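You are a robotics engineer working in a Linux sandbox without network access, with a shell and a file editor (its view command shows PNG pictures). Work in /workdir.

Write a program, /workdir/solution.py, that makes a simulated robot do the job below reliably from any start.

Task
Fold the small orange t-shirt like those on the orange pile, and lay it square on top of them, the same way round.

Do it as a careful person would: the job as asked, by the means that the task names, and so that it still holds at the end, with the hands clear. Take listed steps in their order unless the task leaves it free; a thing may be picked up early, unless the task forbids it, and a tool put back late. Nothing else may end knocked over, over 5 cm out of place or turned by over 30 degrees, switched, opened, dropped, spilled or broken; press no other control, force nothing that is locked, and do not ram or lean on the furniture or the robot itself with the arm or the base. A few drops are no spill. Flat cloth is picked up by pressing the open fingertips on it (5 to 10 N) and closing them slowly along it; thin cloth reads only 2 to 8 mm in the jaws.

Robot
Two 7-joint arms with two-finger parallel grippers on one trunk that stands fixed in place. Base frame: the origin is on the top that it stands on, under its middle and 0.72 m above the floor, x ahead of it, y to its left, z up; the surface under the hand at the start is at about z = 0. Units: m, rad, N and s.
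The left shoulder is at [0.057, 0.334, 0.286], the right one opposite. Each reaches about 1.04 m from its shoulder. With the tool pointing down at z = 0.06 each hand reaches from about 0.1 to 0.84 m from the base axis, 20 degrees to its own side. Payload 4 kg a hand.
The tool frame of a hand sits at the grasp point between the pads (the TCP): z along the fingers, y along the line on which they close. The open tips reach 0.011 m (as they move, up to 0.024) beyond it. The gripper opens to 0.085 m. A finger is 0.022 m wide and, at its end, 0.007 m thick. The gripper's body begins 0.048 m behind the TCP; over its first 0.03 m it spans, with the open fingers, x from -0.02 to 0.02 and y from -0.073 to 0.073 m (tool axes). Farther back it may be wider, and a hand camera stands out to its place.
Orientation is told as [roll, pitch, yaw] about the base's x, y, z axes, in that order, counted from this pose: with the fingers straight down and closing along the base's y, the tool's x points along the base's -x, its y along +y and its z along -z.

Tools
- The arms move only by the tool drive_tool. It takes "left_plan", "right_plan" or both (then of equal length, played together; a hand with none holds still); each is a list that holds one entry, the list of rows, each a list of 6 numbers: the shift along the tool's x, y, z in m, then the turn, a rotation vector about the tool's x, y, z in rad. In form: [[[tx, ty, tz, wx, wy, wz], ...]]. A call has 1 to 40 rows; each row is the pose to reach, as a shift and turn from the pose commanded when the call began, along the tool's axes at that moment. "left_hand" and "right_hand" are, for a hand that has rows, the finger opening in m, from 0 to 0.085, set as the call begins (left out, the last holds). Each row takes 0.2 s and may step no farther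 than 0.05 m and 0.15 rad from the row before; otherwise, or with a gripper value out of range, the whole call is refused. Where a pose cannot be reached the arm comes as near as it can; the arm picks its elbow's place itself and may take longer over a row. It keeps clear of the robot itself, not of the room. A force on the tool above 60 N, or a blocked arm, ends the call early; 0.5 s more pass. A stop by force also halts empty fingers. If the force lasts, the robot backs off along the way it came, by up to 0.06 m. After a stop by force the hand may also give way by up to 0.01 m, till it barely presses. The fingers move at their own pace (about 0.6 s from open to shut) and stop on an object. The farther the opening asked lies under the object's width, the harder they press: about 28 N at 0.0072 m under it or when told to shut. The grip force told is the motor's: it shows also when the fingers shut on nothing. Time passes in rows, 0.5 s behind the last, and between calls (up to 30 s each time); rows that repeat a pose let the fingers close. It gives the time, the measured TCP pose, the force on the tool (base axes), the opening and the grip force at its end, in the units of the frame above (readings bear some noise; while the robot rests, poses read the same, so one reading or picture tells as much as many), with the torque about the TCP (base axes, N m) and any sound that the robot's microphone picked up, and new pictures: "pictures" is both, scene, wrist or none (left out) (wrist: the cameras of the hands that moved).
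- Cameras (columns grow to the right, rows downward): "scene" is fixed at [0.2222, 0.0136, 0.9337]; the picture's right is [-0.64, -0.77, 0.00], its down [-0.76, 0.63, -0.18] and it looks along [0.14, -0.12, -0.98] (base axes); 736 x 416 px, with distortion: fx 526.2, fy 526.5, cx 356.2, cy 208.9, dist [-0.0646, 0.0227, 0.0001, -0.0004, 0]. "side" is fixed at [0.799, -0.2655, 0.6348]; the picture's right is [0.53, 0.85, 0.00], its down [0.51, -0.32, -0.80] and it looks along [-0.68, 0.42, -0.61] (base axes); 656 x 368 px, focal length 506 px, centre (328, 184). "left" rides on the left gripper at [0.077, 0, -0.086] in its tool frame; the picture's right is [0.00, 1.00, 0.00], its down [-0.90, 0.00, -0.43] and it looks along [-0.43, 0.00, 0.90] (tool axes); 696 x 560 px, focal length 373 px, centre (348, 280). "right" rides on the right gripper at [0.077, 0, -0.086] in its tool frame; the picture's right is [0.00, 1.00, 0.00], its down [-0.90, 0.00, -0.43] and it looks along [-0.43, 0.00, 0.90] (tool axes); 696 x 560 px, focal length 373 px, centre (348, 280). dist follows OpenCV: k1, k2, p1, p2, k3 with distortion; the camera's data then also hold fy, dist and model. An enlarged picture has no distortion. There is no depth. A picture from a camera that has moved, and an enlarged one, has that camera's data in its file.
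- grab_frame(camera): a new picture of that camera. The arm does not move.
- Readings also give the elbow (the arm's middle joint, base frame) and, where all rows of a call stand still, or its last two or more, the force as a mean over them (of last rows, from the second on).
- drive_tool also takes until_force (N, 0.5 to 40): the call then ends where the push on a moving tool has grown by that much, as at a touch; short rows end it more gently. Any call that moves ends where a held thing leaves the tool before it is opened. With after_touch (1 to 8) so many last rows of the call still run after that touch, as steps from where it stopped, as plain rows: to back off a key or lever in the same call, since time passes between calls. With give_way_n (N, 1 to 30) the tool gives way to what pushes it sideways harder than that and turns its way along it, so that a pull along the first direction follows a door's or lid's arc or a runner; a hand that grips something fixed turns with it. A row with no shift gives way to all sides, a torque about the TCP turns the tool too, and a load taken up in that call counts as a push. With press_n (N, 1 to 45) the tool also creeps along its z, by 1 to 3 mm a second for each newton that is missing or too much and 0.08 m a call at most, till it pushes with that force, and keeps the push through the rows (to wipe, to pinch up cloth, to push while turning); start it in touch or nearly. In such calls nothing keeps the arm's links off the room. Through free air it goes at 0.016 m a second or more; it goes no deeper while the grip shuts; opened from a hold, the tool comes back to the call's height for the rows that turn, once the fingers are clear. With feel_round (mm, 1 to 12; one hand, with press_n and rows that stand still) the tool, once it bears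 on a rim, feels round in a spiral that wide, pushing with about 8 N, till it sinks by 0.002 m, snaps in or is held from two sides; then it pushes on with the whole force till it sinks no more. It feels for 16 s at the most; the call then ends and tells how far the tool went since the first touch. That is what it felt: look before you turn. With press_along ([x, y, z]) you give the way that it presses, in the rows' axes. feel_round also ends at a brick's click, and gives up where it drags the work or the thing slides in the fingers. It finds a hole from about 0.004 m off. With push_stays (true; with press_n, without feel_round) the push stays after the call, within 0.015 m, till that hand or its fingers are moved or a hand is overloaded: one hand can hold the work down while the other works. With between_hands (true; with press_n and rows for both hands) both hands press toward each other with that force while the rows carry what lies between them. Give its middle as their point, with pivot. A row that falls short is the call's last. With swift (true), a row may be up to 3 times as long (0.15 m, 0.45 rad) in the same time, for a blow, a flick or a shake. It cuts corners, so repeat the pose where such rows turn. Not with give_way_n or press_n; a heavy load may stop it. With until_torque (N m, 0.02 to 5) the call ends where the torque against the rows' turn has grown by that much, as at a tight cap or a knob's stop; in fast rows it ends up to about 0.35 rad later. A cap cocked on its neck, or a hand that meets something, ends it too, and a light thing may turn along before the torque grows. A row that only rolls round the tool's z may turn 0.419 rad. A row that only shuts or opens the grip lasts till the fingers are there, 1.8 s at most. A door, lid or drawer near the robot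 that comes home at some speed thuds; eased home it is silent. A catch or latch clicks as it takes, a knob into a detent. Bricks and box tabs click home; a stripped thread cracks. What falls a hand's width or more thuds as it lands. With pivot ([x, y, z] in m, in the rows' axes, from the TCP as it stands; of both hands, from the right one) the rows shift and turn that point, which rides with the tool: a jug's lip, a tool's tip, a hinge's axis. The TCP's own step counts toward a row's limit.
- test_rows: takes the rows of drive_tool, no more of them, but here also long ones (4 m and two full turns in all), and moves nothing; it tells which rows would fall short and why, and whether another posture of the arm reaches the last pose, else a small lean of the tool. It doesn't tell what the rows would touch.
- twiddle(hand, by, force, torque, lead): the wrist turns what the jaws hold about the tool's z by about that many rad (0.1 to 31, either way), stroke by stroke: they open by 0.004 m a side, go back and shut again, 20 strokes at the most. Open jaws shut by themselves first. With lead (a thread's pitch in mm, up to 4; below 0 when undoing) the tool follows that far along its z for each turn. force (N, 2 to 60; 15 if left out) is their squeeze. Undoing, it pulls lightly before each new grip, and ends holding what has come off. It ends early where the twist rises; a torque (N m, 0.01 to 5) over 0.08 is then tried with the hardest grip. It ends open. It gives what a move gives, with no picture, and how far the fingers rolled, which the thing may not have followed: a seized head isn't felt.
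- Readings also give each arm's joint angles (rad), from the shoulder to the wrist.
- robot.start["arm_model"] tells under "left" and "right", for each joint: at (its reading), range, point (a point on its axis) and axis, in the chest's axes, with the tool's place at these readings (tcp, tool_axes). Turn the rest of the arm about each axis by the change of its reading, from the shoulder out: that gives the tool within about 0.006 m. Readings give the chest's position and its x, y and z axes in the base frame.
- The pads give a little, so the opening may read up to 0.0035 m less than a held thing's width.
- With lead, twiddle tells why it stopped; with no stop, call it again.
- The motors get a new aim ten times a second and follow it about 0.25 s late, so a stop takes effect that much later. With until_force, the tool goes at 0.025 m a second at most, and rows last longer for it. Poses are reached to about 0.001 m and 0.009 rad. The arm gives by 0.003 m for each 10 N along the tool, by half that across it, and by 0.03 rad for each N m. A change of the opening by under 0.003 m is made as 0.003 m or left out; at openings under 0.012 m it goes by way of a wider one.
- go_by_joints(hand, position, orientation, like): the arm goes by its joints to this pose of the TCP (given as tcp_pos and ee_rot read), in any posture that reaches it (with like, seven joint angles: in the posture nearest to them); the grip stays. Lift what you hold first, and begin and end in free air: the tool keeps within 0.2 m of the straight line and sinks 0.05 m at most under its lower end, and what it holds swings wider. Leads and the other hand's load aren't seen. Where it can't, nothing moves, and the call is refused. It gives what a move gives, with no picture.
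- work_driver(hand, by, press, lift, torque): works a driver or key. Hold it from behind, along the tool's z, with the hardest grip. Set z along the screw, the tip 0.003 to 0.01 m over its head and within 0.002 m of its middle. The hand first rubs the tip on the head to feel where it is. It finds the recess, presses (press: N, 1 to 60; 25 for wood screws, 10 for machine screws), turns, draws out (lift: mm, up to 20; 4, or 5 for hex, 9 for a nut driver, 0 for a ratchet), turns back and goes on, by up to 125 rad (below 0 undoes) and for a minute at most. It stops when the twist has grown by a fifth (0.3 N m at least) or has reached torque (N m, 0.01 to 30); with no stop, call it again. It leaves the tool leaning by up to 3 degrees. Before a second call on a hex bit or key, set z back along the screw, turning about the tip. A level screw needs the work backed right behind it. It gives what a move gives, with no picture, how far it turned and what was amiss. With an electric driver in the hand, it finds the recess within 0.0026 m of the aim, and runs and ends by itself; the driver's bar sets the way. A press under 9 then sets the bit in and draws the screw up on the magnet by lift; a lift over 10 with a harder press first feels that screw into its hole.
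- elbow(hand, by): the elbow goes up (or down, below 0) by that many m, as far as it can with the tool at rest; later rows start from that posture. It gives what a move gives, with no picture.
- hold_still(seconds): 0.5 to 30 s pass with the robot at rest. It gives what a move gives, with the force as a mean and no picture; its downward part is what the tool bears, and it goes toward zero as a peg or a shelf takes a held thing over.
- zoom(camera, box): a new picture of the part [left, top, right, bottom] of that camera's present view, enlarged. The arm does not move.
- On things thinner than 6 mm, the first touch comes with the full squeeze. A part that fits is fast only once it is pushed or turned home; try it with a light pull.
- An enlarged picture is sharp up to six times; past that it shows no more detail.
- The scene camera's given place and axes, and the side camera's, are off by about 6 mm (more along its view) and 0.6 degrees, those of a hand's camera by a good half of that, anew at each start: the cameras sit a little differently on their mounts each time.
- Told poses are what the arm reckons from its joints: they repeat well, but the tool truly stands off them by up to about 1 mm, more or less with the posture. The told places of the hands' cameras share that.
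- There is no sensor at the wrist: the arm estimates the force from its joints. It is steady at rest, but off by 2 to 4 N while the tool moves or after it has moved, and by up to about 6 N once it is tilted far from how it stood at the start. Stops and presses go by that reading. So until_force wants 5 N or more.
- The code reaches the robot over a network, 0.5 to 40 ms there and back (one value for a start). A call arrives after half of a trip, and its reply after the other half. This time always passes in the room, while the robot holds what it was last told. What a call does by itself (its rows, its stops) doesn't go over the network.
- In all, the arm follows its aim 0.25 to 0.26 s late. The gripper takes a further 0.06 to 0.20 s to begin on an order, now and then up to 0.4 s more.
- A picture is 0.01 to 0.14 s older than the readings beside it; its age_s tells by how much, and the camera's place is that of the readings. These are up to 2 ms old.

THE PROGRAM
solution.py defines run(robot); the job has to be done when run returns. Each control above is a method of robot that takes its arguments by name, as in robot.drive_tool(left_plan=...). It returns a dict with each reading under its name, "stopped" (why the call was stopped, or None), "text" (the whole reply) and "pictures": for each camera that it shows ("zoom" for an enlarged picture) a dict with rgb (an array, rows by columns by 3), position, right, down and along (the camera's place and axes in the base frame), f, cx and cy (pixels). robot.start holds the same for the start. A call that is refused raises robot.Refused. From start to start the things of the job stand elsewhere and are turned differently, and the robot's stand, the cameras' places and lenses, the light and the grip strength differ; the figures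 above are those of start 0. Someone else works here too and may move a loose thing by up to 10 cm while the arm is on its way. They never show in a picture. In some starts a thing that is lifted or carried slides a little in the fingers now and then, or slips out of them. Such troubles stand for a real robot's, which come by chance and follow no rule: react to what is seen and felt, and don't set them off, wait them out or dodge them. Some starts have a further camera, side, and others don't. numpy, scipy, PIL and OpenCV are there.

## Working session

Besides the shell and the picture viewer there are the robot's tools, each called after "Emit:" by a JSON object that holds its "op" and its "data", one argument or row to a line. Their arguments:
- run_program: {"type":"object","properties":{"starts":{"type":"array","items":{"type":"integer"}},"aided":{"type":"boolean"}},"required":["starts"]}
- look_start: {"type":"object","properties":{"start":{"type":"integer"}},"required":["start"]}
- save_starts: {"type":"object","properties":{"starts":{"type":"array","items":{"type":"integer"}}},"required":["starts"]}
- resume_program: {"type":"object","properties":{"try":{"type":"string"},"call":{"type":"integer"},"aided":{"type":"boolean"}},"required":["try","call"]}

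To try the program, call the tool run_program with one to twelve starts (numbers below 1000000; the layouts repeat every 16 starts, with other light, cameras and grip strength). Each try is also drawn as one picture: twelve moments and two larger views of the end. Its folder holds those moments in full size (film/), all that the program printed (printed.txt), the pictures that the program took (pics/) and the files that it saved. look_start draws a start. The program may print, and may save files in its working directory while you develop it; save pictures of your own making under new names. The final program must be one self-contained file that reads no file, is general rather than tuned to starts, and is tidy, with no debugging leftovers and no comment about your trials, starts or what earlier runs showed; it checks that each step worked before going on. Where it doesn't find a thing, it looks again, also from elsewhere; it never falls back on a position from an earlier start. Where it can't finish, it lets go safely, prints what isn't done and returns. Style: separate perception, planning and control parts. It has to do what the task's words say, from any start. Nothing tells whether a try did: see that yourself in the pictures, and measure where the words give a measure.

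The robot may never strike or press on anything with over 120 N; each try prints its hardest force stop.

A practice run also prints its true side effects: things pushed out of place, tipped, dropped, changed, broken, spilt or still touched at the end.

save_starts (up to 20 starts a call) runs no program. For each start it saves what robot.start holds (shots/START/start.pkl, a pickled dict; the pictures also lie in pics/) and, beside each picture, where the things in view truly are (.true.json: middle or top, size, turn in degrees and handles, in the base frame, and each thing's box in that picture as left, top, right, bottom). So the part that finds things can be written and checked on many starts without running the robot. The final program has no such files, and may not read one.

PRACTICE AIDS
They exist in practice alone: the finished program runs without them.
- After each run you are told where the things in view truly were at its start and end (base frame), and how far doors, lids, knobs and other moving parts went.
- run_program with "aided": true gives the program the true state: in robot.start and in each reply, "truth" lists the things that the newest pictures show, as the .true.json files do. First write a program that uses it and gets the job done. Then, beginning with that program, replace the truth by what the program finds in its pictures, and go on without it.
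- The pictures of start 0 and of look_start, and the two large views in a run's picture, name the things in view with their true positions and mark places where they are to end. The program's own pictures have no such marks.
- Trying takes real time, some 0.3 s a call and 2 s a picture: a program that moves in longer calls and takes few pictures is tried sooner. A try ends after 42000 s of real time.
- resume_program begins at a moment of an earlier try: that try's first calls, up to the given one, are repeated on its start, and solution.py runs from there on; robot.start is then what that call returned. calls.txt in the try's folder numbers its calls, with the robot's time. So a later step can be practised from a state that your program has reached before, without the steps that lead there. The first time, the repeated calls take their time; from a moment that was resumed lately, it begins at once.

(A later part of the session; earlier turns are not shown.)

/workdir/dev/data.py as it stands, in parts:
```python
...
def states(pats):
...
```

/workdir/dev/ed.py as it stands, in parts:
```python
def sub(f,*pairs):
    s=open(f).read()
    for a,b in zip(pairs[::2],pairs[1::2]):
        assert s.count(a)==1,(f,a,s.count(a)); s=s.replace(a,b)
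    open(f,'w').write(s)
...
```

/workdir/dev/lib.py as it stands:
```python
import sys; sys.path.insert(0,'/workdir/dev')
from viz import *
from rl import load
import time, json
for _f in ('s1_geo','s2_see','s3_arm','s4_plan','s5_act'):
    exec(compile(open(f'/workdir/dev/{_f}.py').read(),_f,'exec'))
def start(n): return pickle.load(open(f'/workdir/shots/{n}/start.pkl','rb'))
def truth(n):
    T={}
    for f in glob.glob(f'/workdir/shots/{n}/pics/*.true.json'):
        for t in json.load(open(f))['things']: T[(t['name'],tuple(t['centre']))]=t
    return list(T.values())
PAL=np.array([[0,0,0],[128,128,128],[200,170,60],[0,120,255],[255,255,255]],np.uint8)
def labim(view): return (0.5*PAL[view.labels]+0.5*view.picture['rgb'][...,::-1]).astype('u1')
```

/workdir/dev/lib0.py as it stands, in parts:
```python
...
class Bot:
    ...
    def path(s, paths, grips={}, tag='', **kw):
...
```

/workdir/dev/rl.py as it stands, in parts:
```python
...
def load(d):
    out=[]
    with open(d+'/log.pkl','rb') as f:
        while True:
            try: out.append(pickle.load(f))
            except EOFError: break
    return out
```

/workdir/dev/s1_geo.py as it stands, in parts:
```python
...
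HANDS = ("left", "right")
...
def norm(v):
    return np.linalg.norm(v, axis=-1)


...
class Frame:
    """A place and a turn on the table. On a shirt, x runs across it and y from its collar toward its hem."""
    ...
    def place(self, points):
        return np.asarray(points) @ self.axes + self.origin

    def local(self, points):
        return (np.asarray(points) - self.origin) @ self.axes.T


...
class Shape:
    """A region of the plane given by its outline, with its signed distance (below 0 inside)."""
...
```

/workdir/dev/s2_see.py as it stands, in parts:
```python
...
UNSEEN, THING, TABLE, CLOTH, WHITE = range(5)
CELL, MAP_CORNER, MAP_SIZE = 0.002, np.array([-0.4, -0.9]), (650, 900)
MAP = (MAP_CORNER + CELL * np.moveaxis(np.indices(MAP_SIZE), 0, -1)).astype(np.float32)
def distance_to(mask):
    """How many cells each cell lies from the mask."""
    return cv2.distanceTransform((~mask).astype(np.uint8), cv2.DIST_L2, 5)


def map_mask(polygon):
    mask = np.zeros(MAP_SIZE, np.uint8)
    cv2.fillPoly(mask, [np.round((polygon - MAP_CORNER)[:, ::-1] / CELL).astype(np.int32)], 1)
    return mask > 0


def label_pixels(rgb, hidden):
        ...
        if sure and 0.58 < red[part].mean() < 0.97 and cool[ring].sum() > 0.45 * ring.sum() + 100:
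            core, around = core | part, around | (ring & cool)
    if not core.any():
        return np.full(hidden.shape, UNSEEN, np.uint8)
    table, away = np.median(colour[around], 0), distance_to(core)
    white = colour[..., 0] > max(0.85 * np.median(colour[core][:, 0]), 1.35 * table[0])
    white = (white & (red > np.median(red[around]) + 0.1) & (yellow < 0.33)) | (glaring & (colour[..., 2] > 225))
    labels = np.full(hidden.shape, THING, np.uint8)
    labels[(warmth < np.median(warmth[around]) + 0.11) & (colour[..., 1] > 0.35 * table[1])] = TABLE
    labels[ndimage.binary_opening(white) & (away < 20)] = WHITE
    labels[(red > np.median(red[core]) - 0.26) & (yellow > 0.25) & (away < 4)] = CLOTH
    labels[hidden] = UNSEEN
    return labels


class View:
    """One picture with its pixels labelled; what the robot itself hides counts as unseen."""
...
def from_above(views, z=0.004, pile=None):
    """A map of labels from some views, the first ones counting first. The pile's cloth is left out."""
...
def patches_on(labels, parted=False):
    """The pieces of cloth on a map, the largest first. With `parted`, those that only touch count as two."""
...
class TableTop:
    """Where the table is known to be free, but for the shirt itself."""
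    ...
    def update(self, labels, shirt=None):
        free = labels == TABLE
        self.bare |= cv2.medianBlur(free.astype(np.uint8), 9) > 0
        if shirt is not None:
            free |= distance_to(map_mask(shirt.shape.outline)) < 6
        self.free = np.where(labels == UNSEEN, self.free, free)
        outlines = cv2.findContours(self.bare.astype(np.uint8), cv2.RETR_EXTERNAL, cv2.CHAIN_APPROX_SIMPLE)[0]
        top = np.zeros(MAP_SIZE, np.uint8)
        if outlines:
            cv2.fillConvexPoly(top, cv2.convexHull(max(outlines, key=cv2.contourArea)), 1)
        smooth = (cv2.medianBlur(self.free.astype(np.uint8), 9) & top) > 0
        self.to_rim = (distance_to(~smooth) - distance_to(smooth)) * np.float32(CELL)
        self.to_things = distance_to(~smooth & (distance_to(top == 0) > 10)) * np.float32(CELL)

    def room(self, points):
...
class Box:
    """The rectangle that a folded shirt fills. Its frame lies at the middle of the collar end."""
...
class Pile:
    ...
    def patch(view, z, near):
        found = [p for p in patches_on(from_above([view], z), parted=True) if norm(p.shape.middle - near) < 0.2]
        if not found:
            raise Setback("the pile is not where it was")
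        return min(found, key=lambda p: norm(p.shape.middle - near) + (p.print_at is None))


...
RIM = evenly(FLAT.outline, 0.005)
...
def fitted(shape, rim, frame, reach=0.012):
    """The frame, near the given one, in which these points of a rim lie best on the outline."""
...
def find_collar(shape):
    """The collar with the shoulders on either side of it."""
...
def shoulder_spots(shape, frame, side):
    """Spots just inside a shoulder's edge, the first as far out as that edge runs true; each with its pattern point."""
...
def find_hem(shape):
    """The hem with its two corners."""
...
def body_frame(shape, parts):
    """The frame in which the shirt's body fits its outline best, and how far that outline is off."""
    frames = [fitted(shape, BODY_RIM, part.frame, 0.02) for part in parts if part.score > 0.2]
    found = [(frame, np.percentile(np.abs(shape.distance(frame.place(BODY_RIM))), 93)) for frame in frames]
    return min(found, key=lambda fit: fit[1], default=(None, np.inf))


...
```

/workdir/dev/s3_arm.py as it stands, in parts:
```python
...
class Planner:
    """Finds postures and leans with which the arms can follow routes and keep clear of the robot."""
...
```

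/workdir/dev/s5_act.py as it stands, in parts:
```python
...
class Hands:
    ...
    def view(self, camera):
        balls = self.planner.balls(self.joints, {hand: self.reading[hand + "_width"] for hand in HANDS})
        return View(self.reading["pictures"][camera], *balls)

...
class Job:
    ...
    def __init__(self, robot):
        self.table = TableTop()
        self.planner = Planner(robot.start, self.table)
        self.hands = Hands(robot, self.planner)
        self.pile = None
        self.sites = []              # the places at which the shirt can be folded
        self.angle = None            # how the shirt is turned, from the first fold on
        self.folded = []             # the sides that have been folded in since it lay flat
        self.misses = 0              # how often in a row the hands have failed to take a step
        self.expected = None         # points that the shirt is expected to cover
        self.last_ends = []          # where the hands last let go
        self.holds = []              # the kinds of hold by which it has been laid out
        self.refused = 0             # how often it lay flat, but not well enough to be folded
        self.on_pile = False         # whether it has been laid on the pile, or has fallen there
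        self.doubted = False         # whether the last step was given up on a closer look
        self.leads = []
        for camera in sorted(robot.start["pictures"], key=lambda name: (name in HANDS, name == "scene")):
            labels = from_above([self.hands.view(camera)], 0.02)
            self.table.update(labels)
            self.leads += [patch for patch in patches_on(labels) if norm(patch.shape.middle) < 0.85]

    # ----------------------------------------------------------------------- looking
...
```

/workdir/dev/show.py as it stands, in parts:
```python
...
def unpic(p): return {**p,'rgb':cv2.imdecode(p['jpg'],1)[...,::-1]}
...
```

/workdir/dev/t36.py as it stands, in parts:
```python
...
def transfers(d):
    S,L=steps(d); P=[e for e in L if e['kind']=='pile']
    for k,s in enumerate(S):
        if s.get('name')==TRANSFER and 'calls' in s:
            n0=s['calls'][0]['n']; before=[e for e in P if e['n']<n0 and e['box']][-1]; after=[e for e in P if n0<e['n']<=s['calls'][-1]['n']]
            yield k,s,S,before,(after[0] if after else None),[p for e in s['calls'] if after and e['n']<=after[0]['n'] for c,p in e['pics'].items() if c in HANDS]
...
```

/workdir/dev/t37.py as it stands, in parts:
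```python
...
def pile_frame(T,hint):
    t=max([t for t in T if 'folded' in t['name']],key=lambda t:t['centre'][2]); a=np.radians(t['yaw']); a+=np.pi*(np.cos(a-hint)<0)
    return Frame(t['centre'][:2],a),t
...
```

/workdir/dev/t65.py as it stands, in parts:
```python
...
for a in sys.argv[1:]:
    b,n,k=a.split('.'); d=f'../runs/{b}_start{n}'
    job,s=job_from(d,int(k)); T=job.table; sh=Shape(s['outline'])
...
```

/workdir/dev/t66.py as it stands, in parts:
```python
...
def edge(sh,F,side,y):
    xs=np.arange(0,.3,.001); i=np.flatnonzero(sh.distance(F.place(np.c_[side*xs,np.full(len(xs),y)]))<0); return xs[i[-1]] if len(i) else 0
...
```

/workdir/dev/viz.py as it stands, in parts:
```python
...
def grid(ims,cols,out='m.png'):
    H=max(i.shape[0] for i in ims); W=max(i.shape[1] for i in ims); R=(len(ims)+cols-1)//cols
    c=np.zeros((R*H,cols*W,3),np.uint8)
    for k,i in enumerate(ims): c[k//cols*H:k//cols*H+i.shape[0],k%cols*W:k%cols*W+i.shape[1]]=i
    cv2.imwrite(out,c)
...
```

View /workdir/m.png

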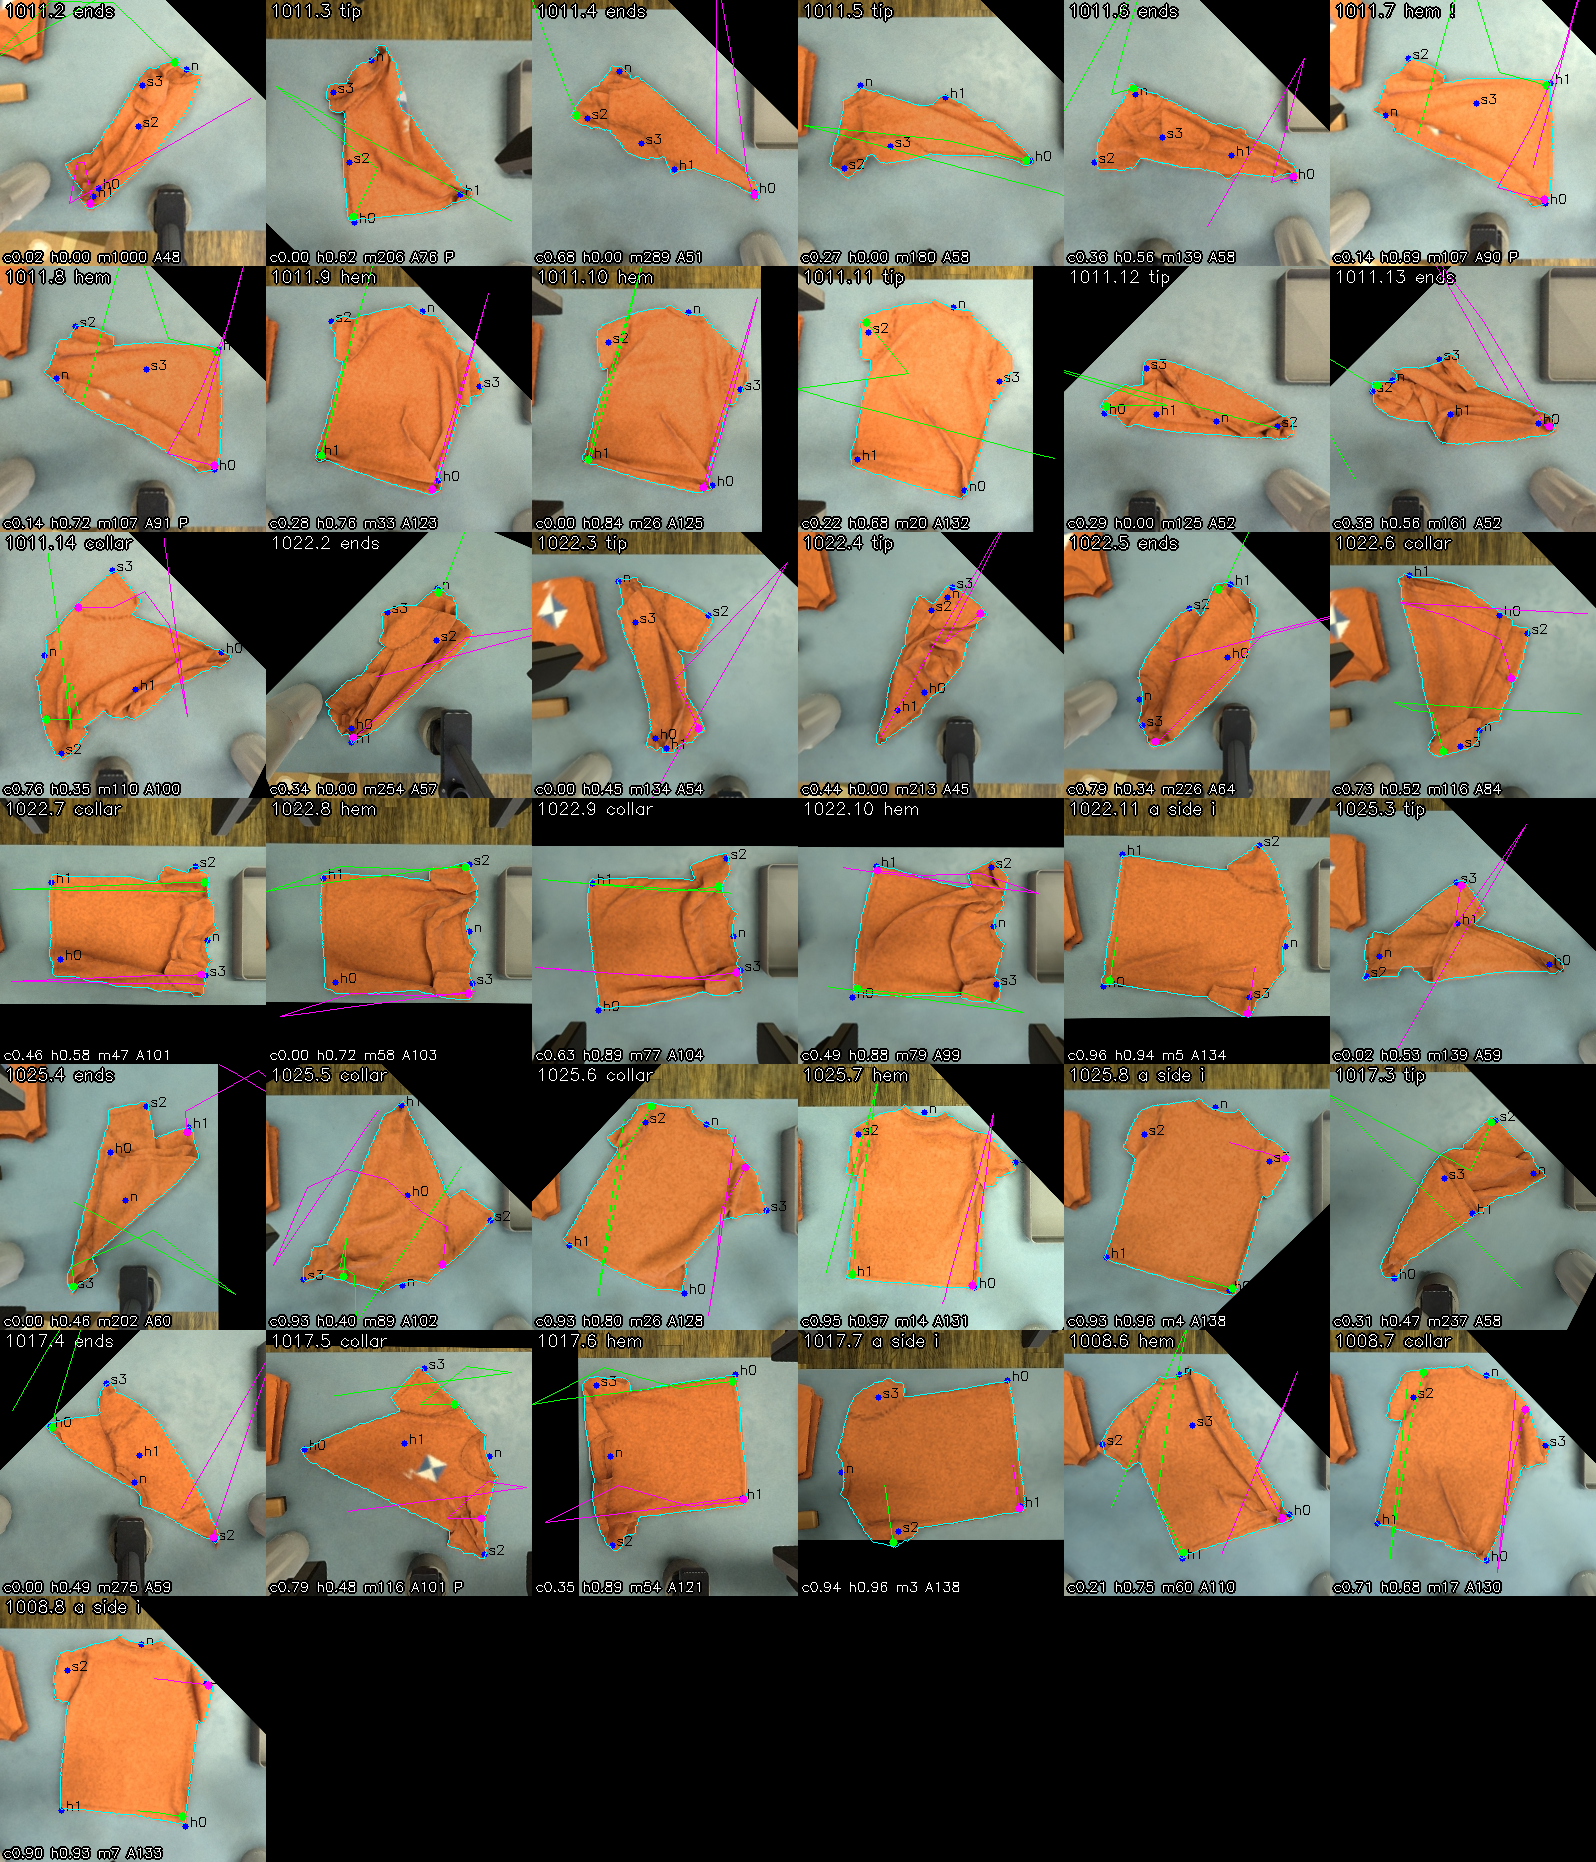

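```bash
cd /workdir/dev; export OMP_NUM_THREADS=1 OPENBLAS_NUM_THREADS=1; cat ed.py mk.sh c1.py; cat pp.py; sed -n 1,60p s1_geo.py; cat data.py
```

```text
def sub(f,*pairs):
    s=open(f).read()
    for a,b in zip(pairs[::2],pairs[1::2]):
        assert s.count(a)==1,(f,a,s.count(a)); s=s.replace(a,b)
    open(f,'w').write(s)
def swap(f,a,b,new):
    s=open(f).read(); i=s.index(a); j=s.index(b,i+1) if b else len(s); open(f,'w').write(s[:i]+new+s[j:])
#!/bin/bash
# mk.sh [extra dev files]: builds solution.py
cd /workdir/dev && cat s1_geo.py s2_see.py s3_arm.py s4_plan.py s5_act.py "$@" > ../solution.py
CAP, MINUTES, TAKE_OFF = 30, 140, True
def configure(job, key):
    pass
"""pp.py dir calls...: pictures of these calls with their labels"""
from show import *
d=sys.argv[1]; want=list(map(int,sys.argv[2:])); L=load(d); st=[e for e in L if e['kind']=='start'][0]['r']; P=Planner(st,TableTop()); ims=[]
pal=np.array([[0,0,0],[255,0,255],[120,120,120],[0,128,255],[255,255,255]],np.uint8)
for e in L:
    if e['kind']=='call' and e['n'] in want:
        r=e['r']
        for c,p in e['pics'].items():
            if c not in HANDS: continue
            v=View(unpic(p),*P.balls({h:np.array(r[h+'_joint angles']) for h in HANDS},{h:r[h+'_width'] for h in HANDS}))
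            for im in (cv2.imdecode(p['jpg'],1),pal[v.labels]):
                im=cv2.resize(im,None,fx=400/im.shape[1],fy=400/im.shape[1],interpolation=cv2.INTER_AREA); cv2.putText(im,f"{e['n']} {c}",(3,15),0,.5,(0,255,255),1); ims.append(im)
grid(ims,4,'/workdir/m.png')
"""Folds the loose t-shirt like those on the pile and lays it on top of them.

The shirt is lifted and laid out until it lies flat on its face. Its sides are then folded in, its hem is
brought up to its shoulders, and the packet is turned over onto the pile. Every step begins with a fresh
look, and the look decides which step comes next.
"""
import itertools
from collections import namedtuple
from functools import partial

import cv2
import numpy as np
from scipy import ndimage
from scipy.spatial.transform import Rotation

HANDS = ("left", "right")
OTHER = {"left": "right", "right": "left"}
TOOL_DOWN = np.diag([-1.0, 1.0, -1.0])
TIP = 0.024          # how far the shut fingertips reach beyond the TCP
MIRROR = np.array([-1.0, 1.0])


class Setback(Exception):
    """A step did not go as planned; the job goes on from a fresh look."""


# =========================================================================== geometry

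def norm(v):
    return np.linalg.norm(v, axis=-1)


def unit(v):
    return np.asarray(v, float) / max(np.linalg.norm(v), 1e-9)


def heading(angle):
    return np.stack([np.cos(angle), np.sin(angle)], -1)


def angle_of(v):
    return np.arctan2(v[..., 1], v[..., 0])


def left_of(v):
    return np.array([-v[1], v[0]])


def wrap(angle):
    return (angle + np.pi) % (2 * np.pi) - np.pi


def excess(value, limit):
    return np.maximum(0, value - limit)


def at_height(xy, z):
    xy = np.asarray(xy)[..., :2]
    return np.concatenate([xy, np.full(xy.shape[:-1] + (1,), z)], -1)

from show import *
from types import SimpleNamespace as NS
def states(pats):
    out=[]
    for pat in pats:
        for d in sorted(glob.glob(f'/workdir/runs/{pat}'),key=lambda d:(d.split('_')[0],int(d.split('start')[-1]))):
            try: S,L=steps(d)
            except FileNotFoundError: continue
            for k,s in enumerate(S):
                T=[t for t in s['truth'] or [] if 'small' in t['name']]
                s.update(id=f"{d.split('start')[-1]}.{k}",run=d,k=k,P=np.array(T[0]['own_corners']+[T[0]['neck']]) if T else None,open=T[0].get('lies_open') if T else None)
                s['patch']=NS(shape=Shape(s['outline']),print_at=s['print_at']); out.append(s)
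    return out
```

```bash
cd /workdir/dev; export OMP_NUM_THREADS=1 OPENBLAS_NUM_THREADS=1; cat > e22.py <<'E'
from ed import *
sub('s2_see.py','''    labels[(warmth < np.median(warmth[around]) + 0.11) & (colour[..., 1] > 0.35 * table[1])] = TABLE
''','''    warmer = warmth - np.median(warmth[around])
    labels[(-0.45 < warmer) & (warmer < 0.11) & (colour[..., 1] > 0.35 * table[1])] = TABLE
''','''        outlines = cv2.findContours(self.bare.astype(np.uint8), cv2.RETR_EXTERNAL, cv2.CHAIN_APPROX_SIMPLE)[0]
        top = np.zeros(MAP_SIZE, np.uint8)
        if outlines:
            cv2.fillConvexPoly(top, cv2.convexHull(max(outlines, key=cv2.contourArea)), 1)
        smooth = (cv2.medianBlur(self.free.astype(np.uint8), 9) & top) > 0
        self.to_rim = (distance_to(~smooth) - distance_to(smooth)) * np.float32(CELL)
        self.to_things = distance_to(~smooth & (distance_to(top == 0) > 10)) * np.float32(CELL)
''','''        top = self.extent()
        smooth = (cv2.medianBlur(self.free.astype(np.uint8), 9) > 0) & top
        self.to_rim = (distance_to(~smooth) - distance_to(smooth)) * np.float32(CELL)
        self.to_things = distance_to(~smooth & (distance_to(~top) > 10)) * np.float32(CELL)

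    def extent(self):
        """The whole top: the hull of the largest bare piece, without spurs that run onto things beyond its edge."""
        pieces = ndimage.label(self.bare)[0]
        piece = ndimage.binary_fill_holes(self.bare & (pieces == np.argmax(np.bincount(pieces[self.bare], minlength=1))))
        points = MAP[piece & (distance_to(distance_to(~piece) > 0.04 / CELL) < 0.06 / CELL)]
        return map_mask(cv2.convexHull(points)[:, 0]) if len(points) else piece
''')
E
python e22.py; cat > t67.py <<'E'
"""t67.py batch.start...: table map rebuilt from the logged survey pictures"""
from show import *
ims=[]
for a in sys.argv[1:]:
    b,n=a.split('.'); d=f'../runs/{b}_start{n}'; L=load(d); st=[e for e in L if e['kind']=='start'][0]['r']; T=TableTop(); P=Planner(st,T)
    import json
    from PIL import Image
    balls=lambda r:P.balls({h:np.array(r[h+'_joint angles']) for h in HANDS},{h:r[h+'_width'] for h in HANDS})
    for c in ('side','scene','left','right'):
        f=f'{d}/pics/000_{c}'
        if os.path.exists(f+'.png'):
            p={**json.load(open(f+'.json')),'rgb':np.array(Image.open(f+'.png').convert('RGB'))}; T.update(from_above([View(p,*balls(st))],0.02))
    last=None; k=0
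    def snap(tag):
        im=np.zeros(MAP_SIZE+(3,),np.uint8); im[T.extent()]=(80,30,0); im[T.to_rim>0]=(90,90,90); im[T.to_rim>0.022]=(160,160,160); im[(T.to_things<0.03)&(T.to_rim>0)]=(60,60,200)
        im=cv2.resize(im[::-1,::-1],None,fx=.33,fy=.33,interpolation=cv2.INTER_AREA); cv2.putText(im,a+tag,(3,14),0,.5,(0,255,255),1); ims.append(im)
    from types import SimpleNamespace as NS
    for e in L:
        if e['kind']=='call' and e['pics']: last=e
        if e['kind']=='seen' and e['angle'] is None and k<8:
            c=[c for c in last['pics'] if c in HANDS][0]; T.update(from_above([View(unpic(last['pics'][c]),*balls(last['r']))]),NS(shape=Shape(e['outline']))); k+=1
            if k==1: snap(' 0')
    snap(' end')
grid(ims,6,'/workdir/m.png')
E
./mk.sh wrap.py c1.py; head -5 show.py; time python t67.py 018.1013 014.37 018.1023 018.1022 018.1026 018.1003 018.1015 018.1017 018.1011 018.1008 014.47 014.34
```

```text
"""show.py out dirs...: one row a run, one tile a step (outline on a rectified picture, with the plan)"""
from lib import *
def unpic(p): return {**p,'rgb':cv2.imdecode(p['jpg'],1)[...,::-1]}
def steps(d):
    L=load(d); out=[]; pics=[]Traceback (most recent call last):
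  File "/workdir/dev/t67.py", line 11, in <module>
    if os.path.exists(f+'.png'):
       ^^
NameError: name 'os' is not defined. Did you forget to import 'os'?

real	0m0.383s
user	0m0.349s
sys	0m0.032s
```

View /workdir/m.png

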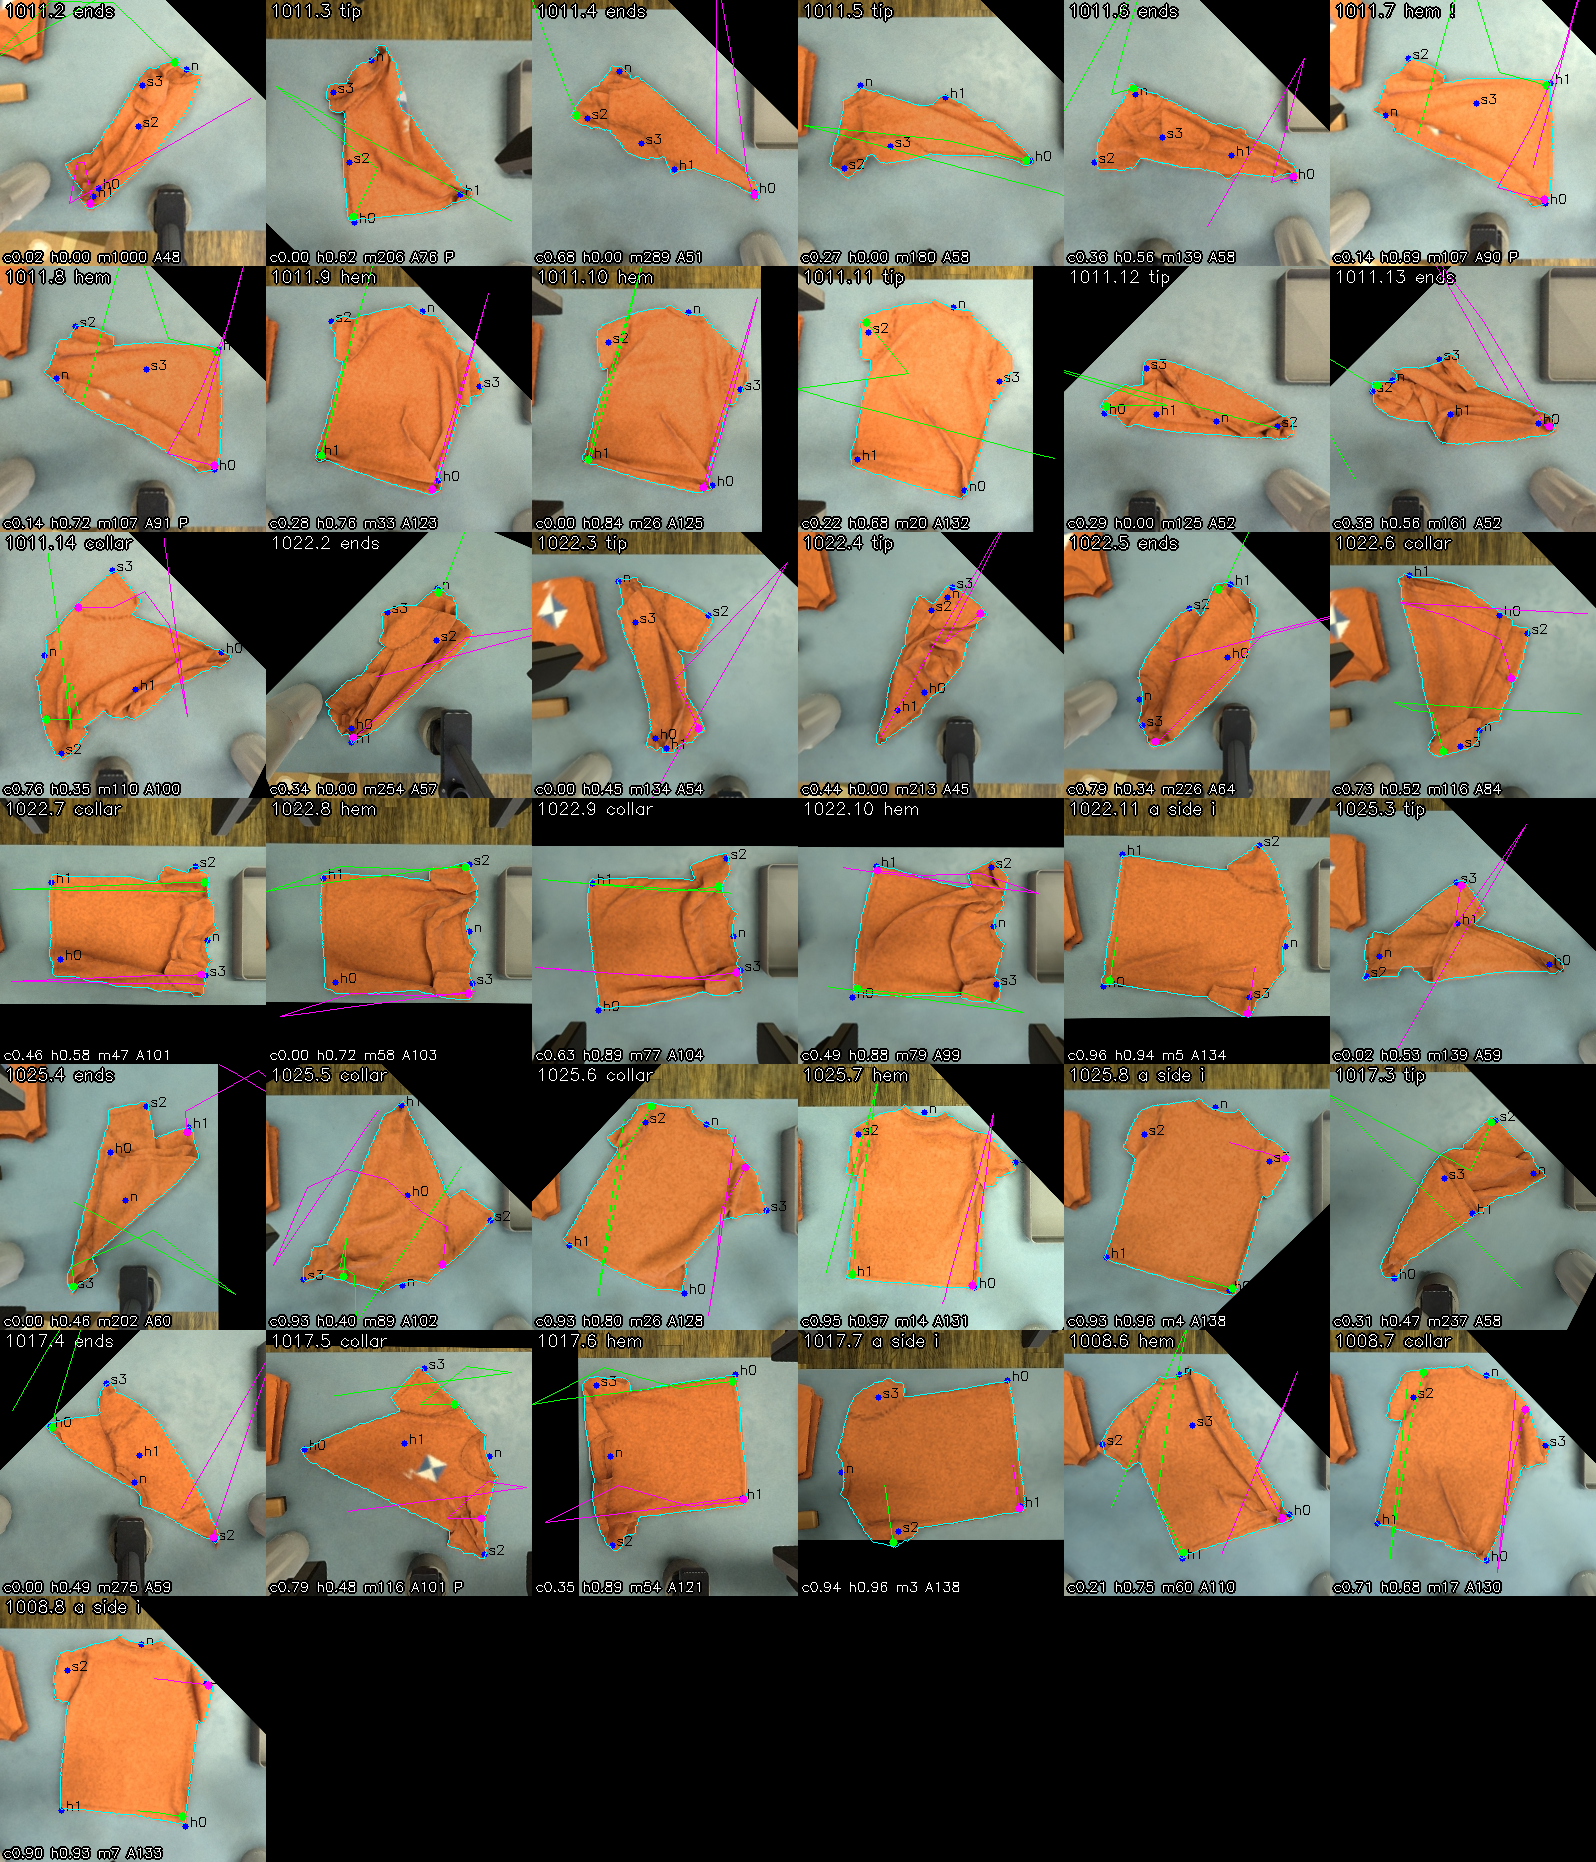

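```bash
cd /workdir/dev; export OMP_NUM_THREADS=1 OPENBLAS_NUM_THREADS=1; sed -i 's/^ims=\[\]/import os\nims=[]/' t67.py; rm ../m.png; time python t67.py 018.1013 014.37 018.1023 018.1022 018.1026 018.1003 018.1015 018.1017 018.1011 018.1008 014.47 014.34
```

```text
real	0m17.221s
user	0m16.625s
sys	0m0.667s
```

View /workdir/m.png

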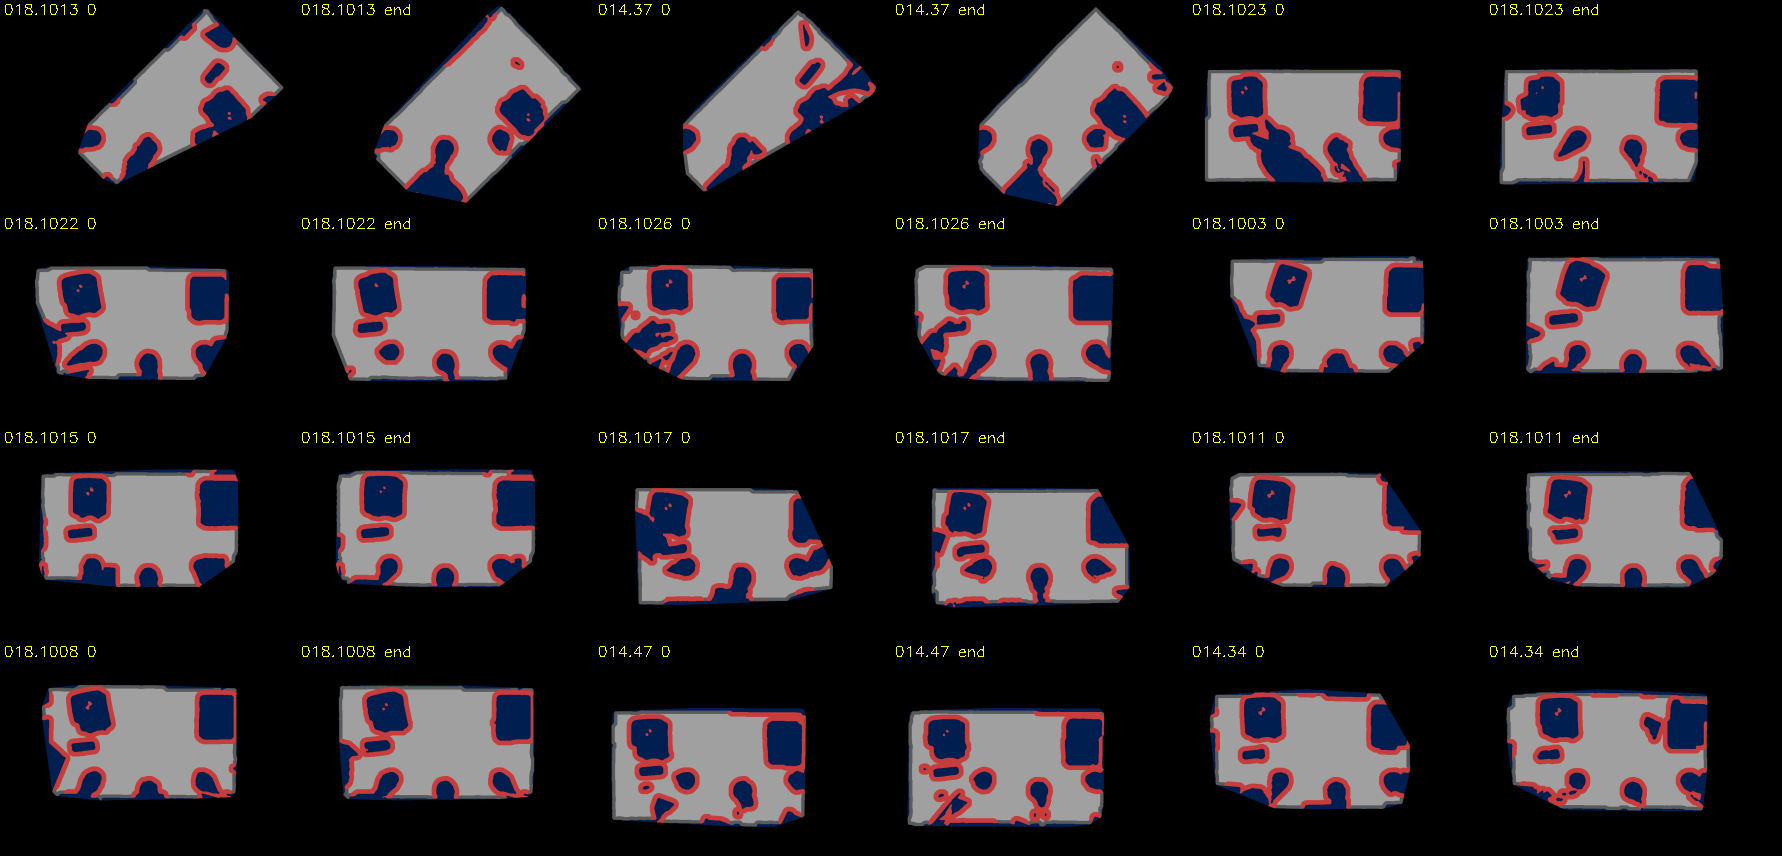

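```bash
cd /workdir/dev; export OMP_NUM_THREADS=1 OPENBLAS_NUM_THREADS=1; cat > e23.py <<'E'
from ed import *
sub('s2_see.py','''        self.bare |= cv2.medianBlur(free.astype(np.uint8), 9) > 0
''','''        self.bare = np.where(free | (labels == THING), cv2.medianBlur(free.astype(np.uint8), 9) > 0, self.bare)
''')
sub('s5_act.py','''            labels = from_above([self.hands.view(camera)], 0.02)
            self.table.update(labels)
            self.leads += [patch for patch in patches_on(labels) if norm(patch.shape.middle) < 0.85]
''','''            view = self.hands.view(camera)
            self.table.update(from_above([view]))
            self.leads += [patch for patch in patches_on(from_above([view], 0.02)) if norm(patch.shape.middle) < 0.85]
''')
E
python e23.py; sed -i 's/\],0.02))/]))/' t67.py; ./mk.sh wrap.py c1.py; rm ../m.png; python t67.py 018.1013 014.37 018.1023 018.1022 018.1026 018.1003 018.1015 018.1017 018.1011 018.1008 014.47 014.34
```

```text
(no output)
```

View /workdir/m.png

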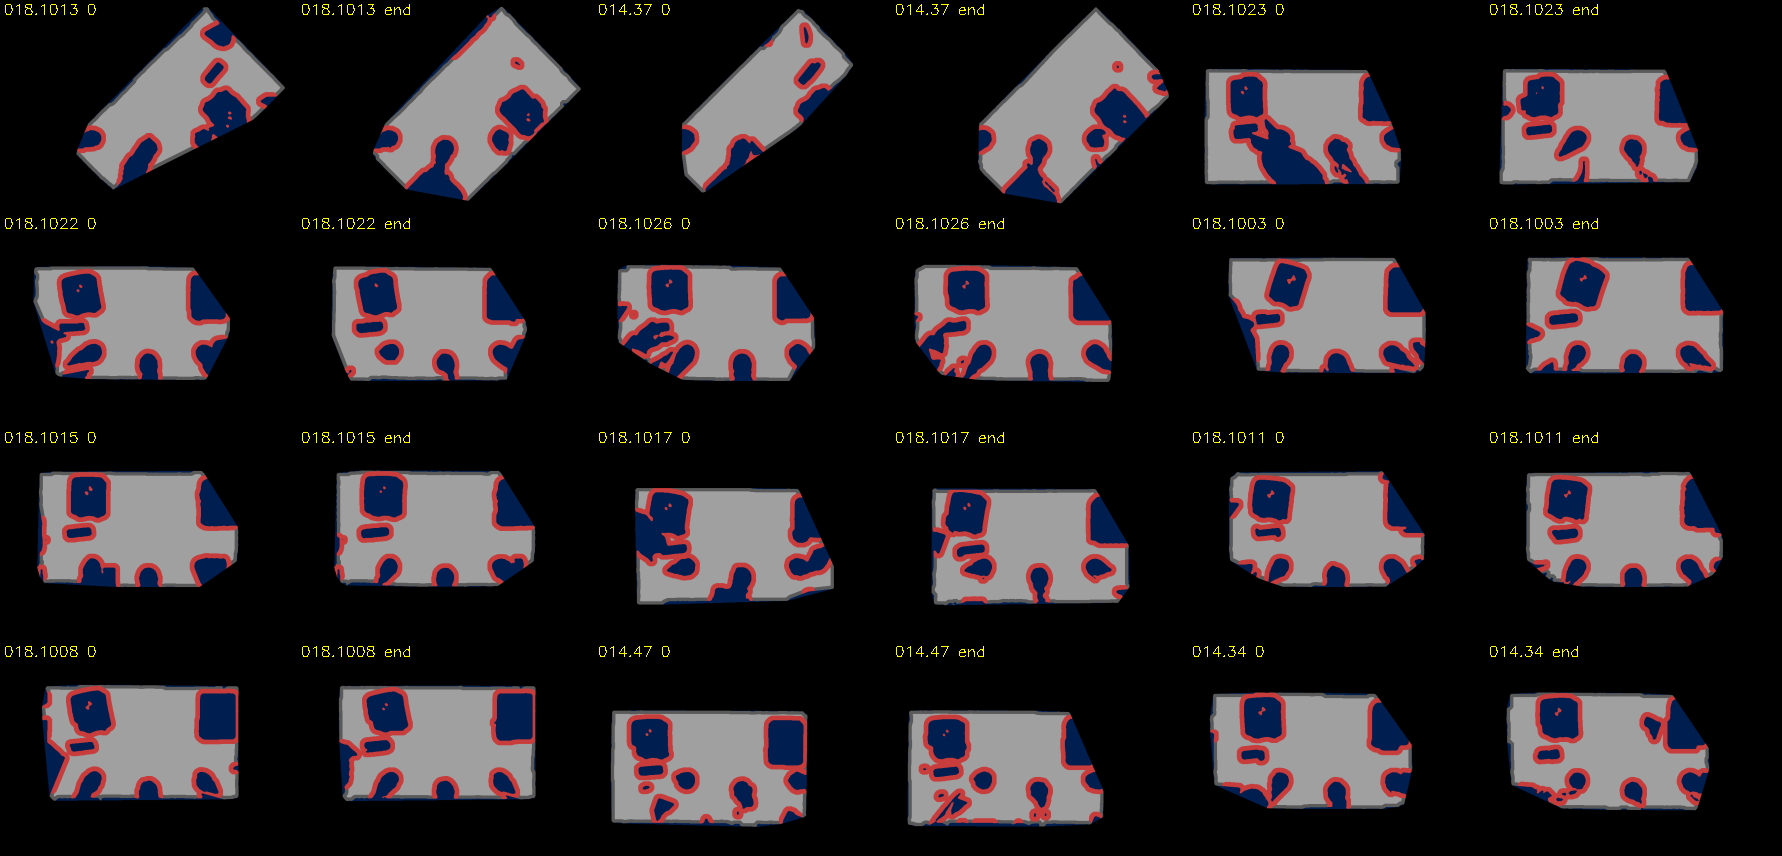

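```bash
cd /workdir/dev; export OMP_NUM_THREADS=1 OPENBLAS_NUM_THREADS=1; cat > t68.py <<'E'
"""t68.py batch starts: the stack's box in the pile's frame"""
from t37 import *
mm=lambda v:np.round(1000*np.asarray(v)).astype(int).tolist()
for n in sys.argv[2:]:
    for k,s,S,before,after,pics in transfers(f'../runs/{sys.argv[1]}_start{n}'):
        if not after: continue
        B=Frame(*before['box'][:2]); w,l=before['box'][2:4]; A=Shape(after['outline']); a=Box(A,B.angle); o=B.local(A.outline)
        F,t=pile_frame(after['truth'],before['box'][1]); q=F.local(A.outline)
        print(n,'over collar,fold',mm([-B.local(a.frame.origin)[1],B.local(a.frame.place([0,a.length]))[1]-l]),'extremes in true frame x',mm([q[:,0].min(),q[:,0].max()]),'y',mm([q[:,1].min(),q[:,1].max()]),'pile',mm(np.ptp(F.local(before['outline']),axis=0)),mm([F.local(before['outline'])[:,1].min(),F.local(before['outline'])[:,1].max()]))
print(t)
E
python t68.py 018 1023 1022 1026 1003 1025 1011 1015 1018 1005 1008 1017
cat > t69.py <<'E'
from data import *
for s in states(['014*','018*']):
    sh=s['patch'].shape
    if sh.area<.105 or s['angle'] is not None or s.get('short')=='off': continue
    c,h=find_collar(sh),find_hem(sh); f,m=body_frame(sh,(c,h))
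    if m<.06 and c.score<.45:
        F=fitted(sh,RIM[(np.abs(RIM[:,0])<.15)&(RIM[:,1]<.1)],f,.025)
        sp=[shoulder_spots(sh,F,k) for k in (-1,1)]
        print(s['run'][-13:],s['k'],s.get('short'),'A%.0f c%.2f h%.2f m%.0f'%(sh.area*1e3,c.score,h.score,m*1e3),'neck err',np.round(1000*F.local(s['P'][4,:2])),[[round(p[1][0],2) for p in x] for x in sp],'own frame neck',c.frame and np.round(1000*c.frame.local(s['P'][4,:2])))
E
python t69.py
```

```text
1023 over collar,fold [-5, 8] extremes in true frame x [-116, 88] y [-107, 119] pile [187, 227] [-118, 109]
1022 over collar,fold [3, 5] extremes in true frame x [-111, 100] y [-118, 118] pile [187, 228] [-116, 112]
1026 over collar,fold [3, -1] extremes in true frame x [-92, 97] y [-115, 115] pile [187, 225] [-110, 115]
1003 over collar,fold [8, 2] extremes in true frame x [-100, 113] y [-123, 113] pile [186, 227] [-115, 112]
1025 over collar,fold [20, 3] extremes in true frame x [-93, 112] y [-122, 115] pile [185, 222] [-110, 111]
1011 over collar,fold [1, 5] extremes in true frame x [-90, 97] y [-113, 120] pile [184, 224] [-110, 115]
1015 over collar,fold [12, -1] extremes in true frame x [-98, 106] y [-124, 114] pile [186, 224] [-114, 110]
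1018 over collar,fold [1, 16] extremes in true frame x [-92, 111] y [-113, 135] pile [186, 228] [-108, 120]
1005 over collar,fold [11, 1] extremes in true frame x [-111, 105] y [-122, 115] pile [186, 224] [-109, 115]
1008 over collar,fold [11, 1] extremes in true frame x [-95, 109] y [-127, 116] pile [186, 227] [-114, 113]
1017 over collar,fold [4, 5] extremes in true frame x [-100, 107] y [-117, 117] pile [186, 224] [-113, 111]
{'name': 'folded orange t-shirt', 'centre': [0.379, 0.429, 0.031], 'size': [0.189, 0.229, 0.021], 'yaw': 82.0, 'tilt': 0, 'foot_top_z': [0.021, 0.042]}
018_start1005 4 hem A131 c0.12 h0.82 m19 neck err [21. -5.] [[np.float64(-0.14), np.float64(-0.1)], [np.float64(0.14), np.float64(0.1)]] own frame neck [340. 169.]
018_start1005 5 fold a side in A134 c0.36 h0.87 m10 neck err [-14.  -4.] [[np.float64(-0.14), np.float64(-0.1)], [np.float64(0.14), np.float64(0.1)]] own frame neck [194. 199.]
018_start1008 6 hem A110 c0.21 h0.75 m60 neck err [-24.   6.] [[], [np.float64(0.14), np.float64(0.1)]] own frame neck [166.  73.]
018_start1011 9 hem A123 c0.28 h0.76 m33 neck err [26.  0.] [[], [np.float64(0.14), np.float64(0.1)]] own frame neck [125.  25.]
018_start1011 10 hem A125 c0.00 h0.84 m26 neck err [12. -0.] [[np.float64(-0.14), np.float64(-0.1)], [np.float64(0.14), np.float64(0.1)]] own frame neck [3. 4.]
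018_start1011 11 tip A132 c0.22 h0.68 m20 neck err [ 4. -1.] [[np.float64(-0.14), np.float64(-0.1)], [np.float64(0.14), np.float64(0.1)]] own frame neck [206. 179.]
018_start1015 4 fold a side in A131 c0.09 h0.88 m11 neck err [4. 5.] [[np.float64(-0.14), np.float64(-0.1)], [np.float64(0.14), np.float64(0.1)]] own frame neck [64. 14.]
018_start1017 6 hem A121 c0.35 h0.89 m54 neck err [-35.  68.] [[np.float64(-0.14), np.float64(-0.1)], [np.float64(0.14), np.float64(0.1)]] own frame neck [-57.  57.]
```

```bash
cd /workdir/dev; export OMP_NUM_THREADS=1 OPENBLAS_NUM_THREADS=1; cat > t70.py <<'E'
from show import *
from collections import Counter
C=Counter()
for d in sorted(glob.glob('../runs/01[2348]*')):
    try: L=load(d)
    except Exception: continue
    prev={}; 
    for e in L:
        if e['kind']=='setback': C[e['text'][:40]]+=1
        if e['kind']=='plan': C['plans']+=1
        if e['kind'] in('call','start'):
            r=e['r']
            for t in r.get('truth') or []:
                key=t['name']+('%d'%(t['centre'][2]>.02) if 'folded' in t['name'] else ''); c=np.array(t['centre'][:2]) if 'centre' in t else None
                if c is None: continue
                if 'small' in key:
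                    if e.get('n',0)<9 and key in prev and norm(c-prev[key])>.01: print(d[8:],e.get('n'),key,'moved',(c-prev[key]).round(3))
                elif key in prev and norm(c-prev[key])>.008: print(d[8:],e.get('n'),key,'moved',(c-prev[key]).round(3))
                prev[key]=c
print(C)
E
python t70.py
```

```text
012_start3 176 clothes brush moved [ 0.01  -0.012]
012_start7 151 grey returns basket moved [-0.01   0.007]
013_start0 115 grey returns basket moved [0.008 0.   ]
013_start10 105 folded orange t-shirt1 moved [-0.013 -0.001]
013_start10 105 folded orange t-shirt0 moved [-0.013 -0.002]
013_start10 106 folded orange t-shirt1 moved [-0.036 -0.003]
013_start10 106 folded orange t-shirt0 moved [-0.033  0.   ]
013_start10 119 folded orange t-shirt1 moved [-0.002  0.009]
013_start10 120 folded orange t-shirt1 moved [-0.012 -0.008]
013_start11 33 grey returns basket moved [ 0.01  -0.001]
013_start13 147 folded orange t-shirt0 moved [-0.004 -0.008]
013_start3 122 folded orange t-shirt1 moved [-0.013  0.006]
013_start3 122 folded orange t-shirt0 moved [-0.013  0.006]
013_start3 123 folded orange t-shirt1 moved [-0.01  -0.001]
013_start3 123 folded orange t-shirt0 moved [-0.01  -0.003]
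013_start3 125 folded orange t-shirt1 moved [-0.037  0.007]
013_start3 125 folded orange t-shirt0 moved [-0.036  0.008]
013_start3 125 clothes brush moved [-0.015  0.004]
013_start6 132 folded orange t-shirt1 moved [-0.041 -0.006]
013_start6 132 folded orange t-shirt0 moved [-0.041 -0.005]
013_start6 152 folded orange t-shirt1 moved [-0.011  0.001]
013_start7 77 grey returns basket moved [ 0.009 -0.001]
018_start1013 186 clothes brush moved [ 0.027 -0.013]
Counter({'plans': 614, 'the left arm found no way': 23, 'the pinch caught too little cloth': 16, 'the pinch caught no cloth': 11, 'the right arm found no way': 11, 'the arms did not get through': 4, 'the cloth slipped from the fingers': 3, 'the pile was not found': 2, 'the hands did not get over the cloth': 2, 'row 1 steps farther than a row can; noth': 1, 'the fingers did not get down to the clot': 1, 'the shirt has been moved': 1})
```

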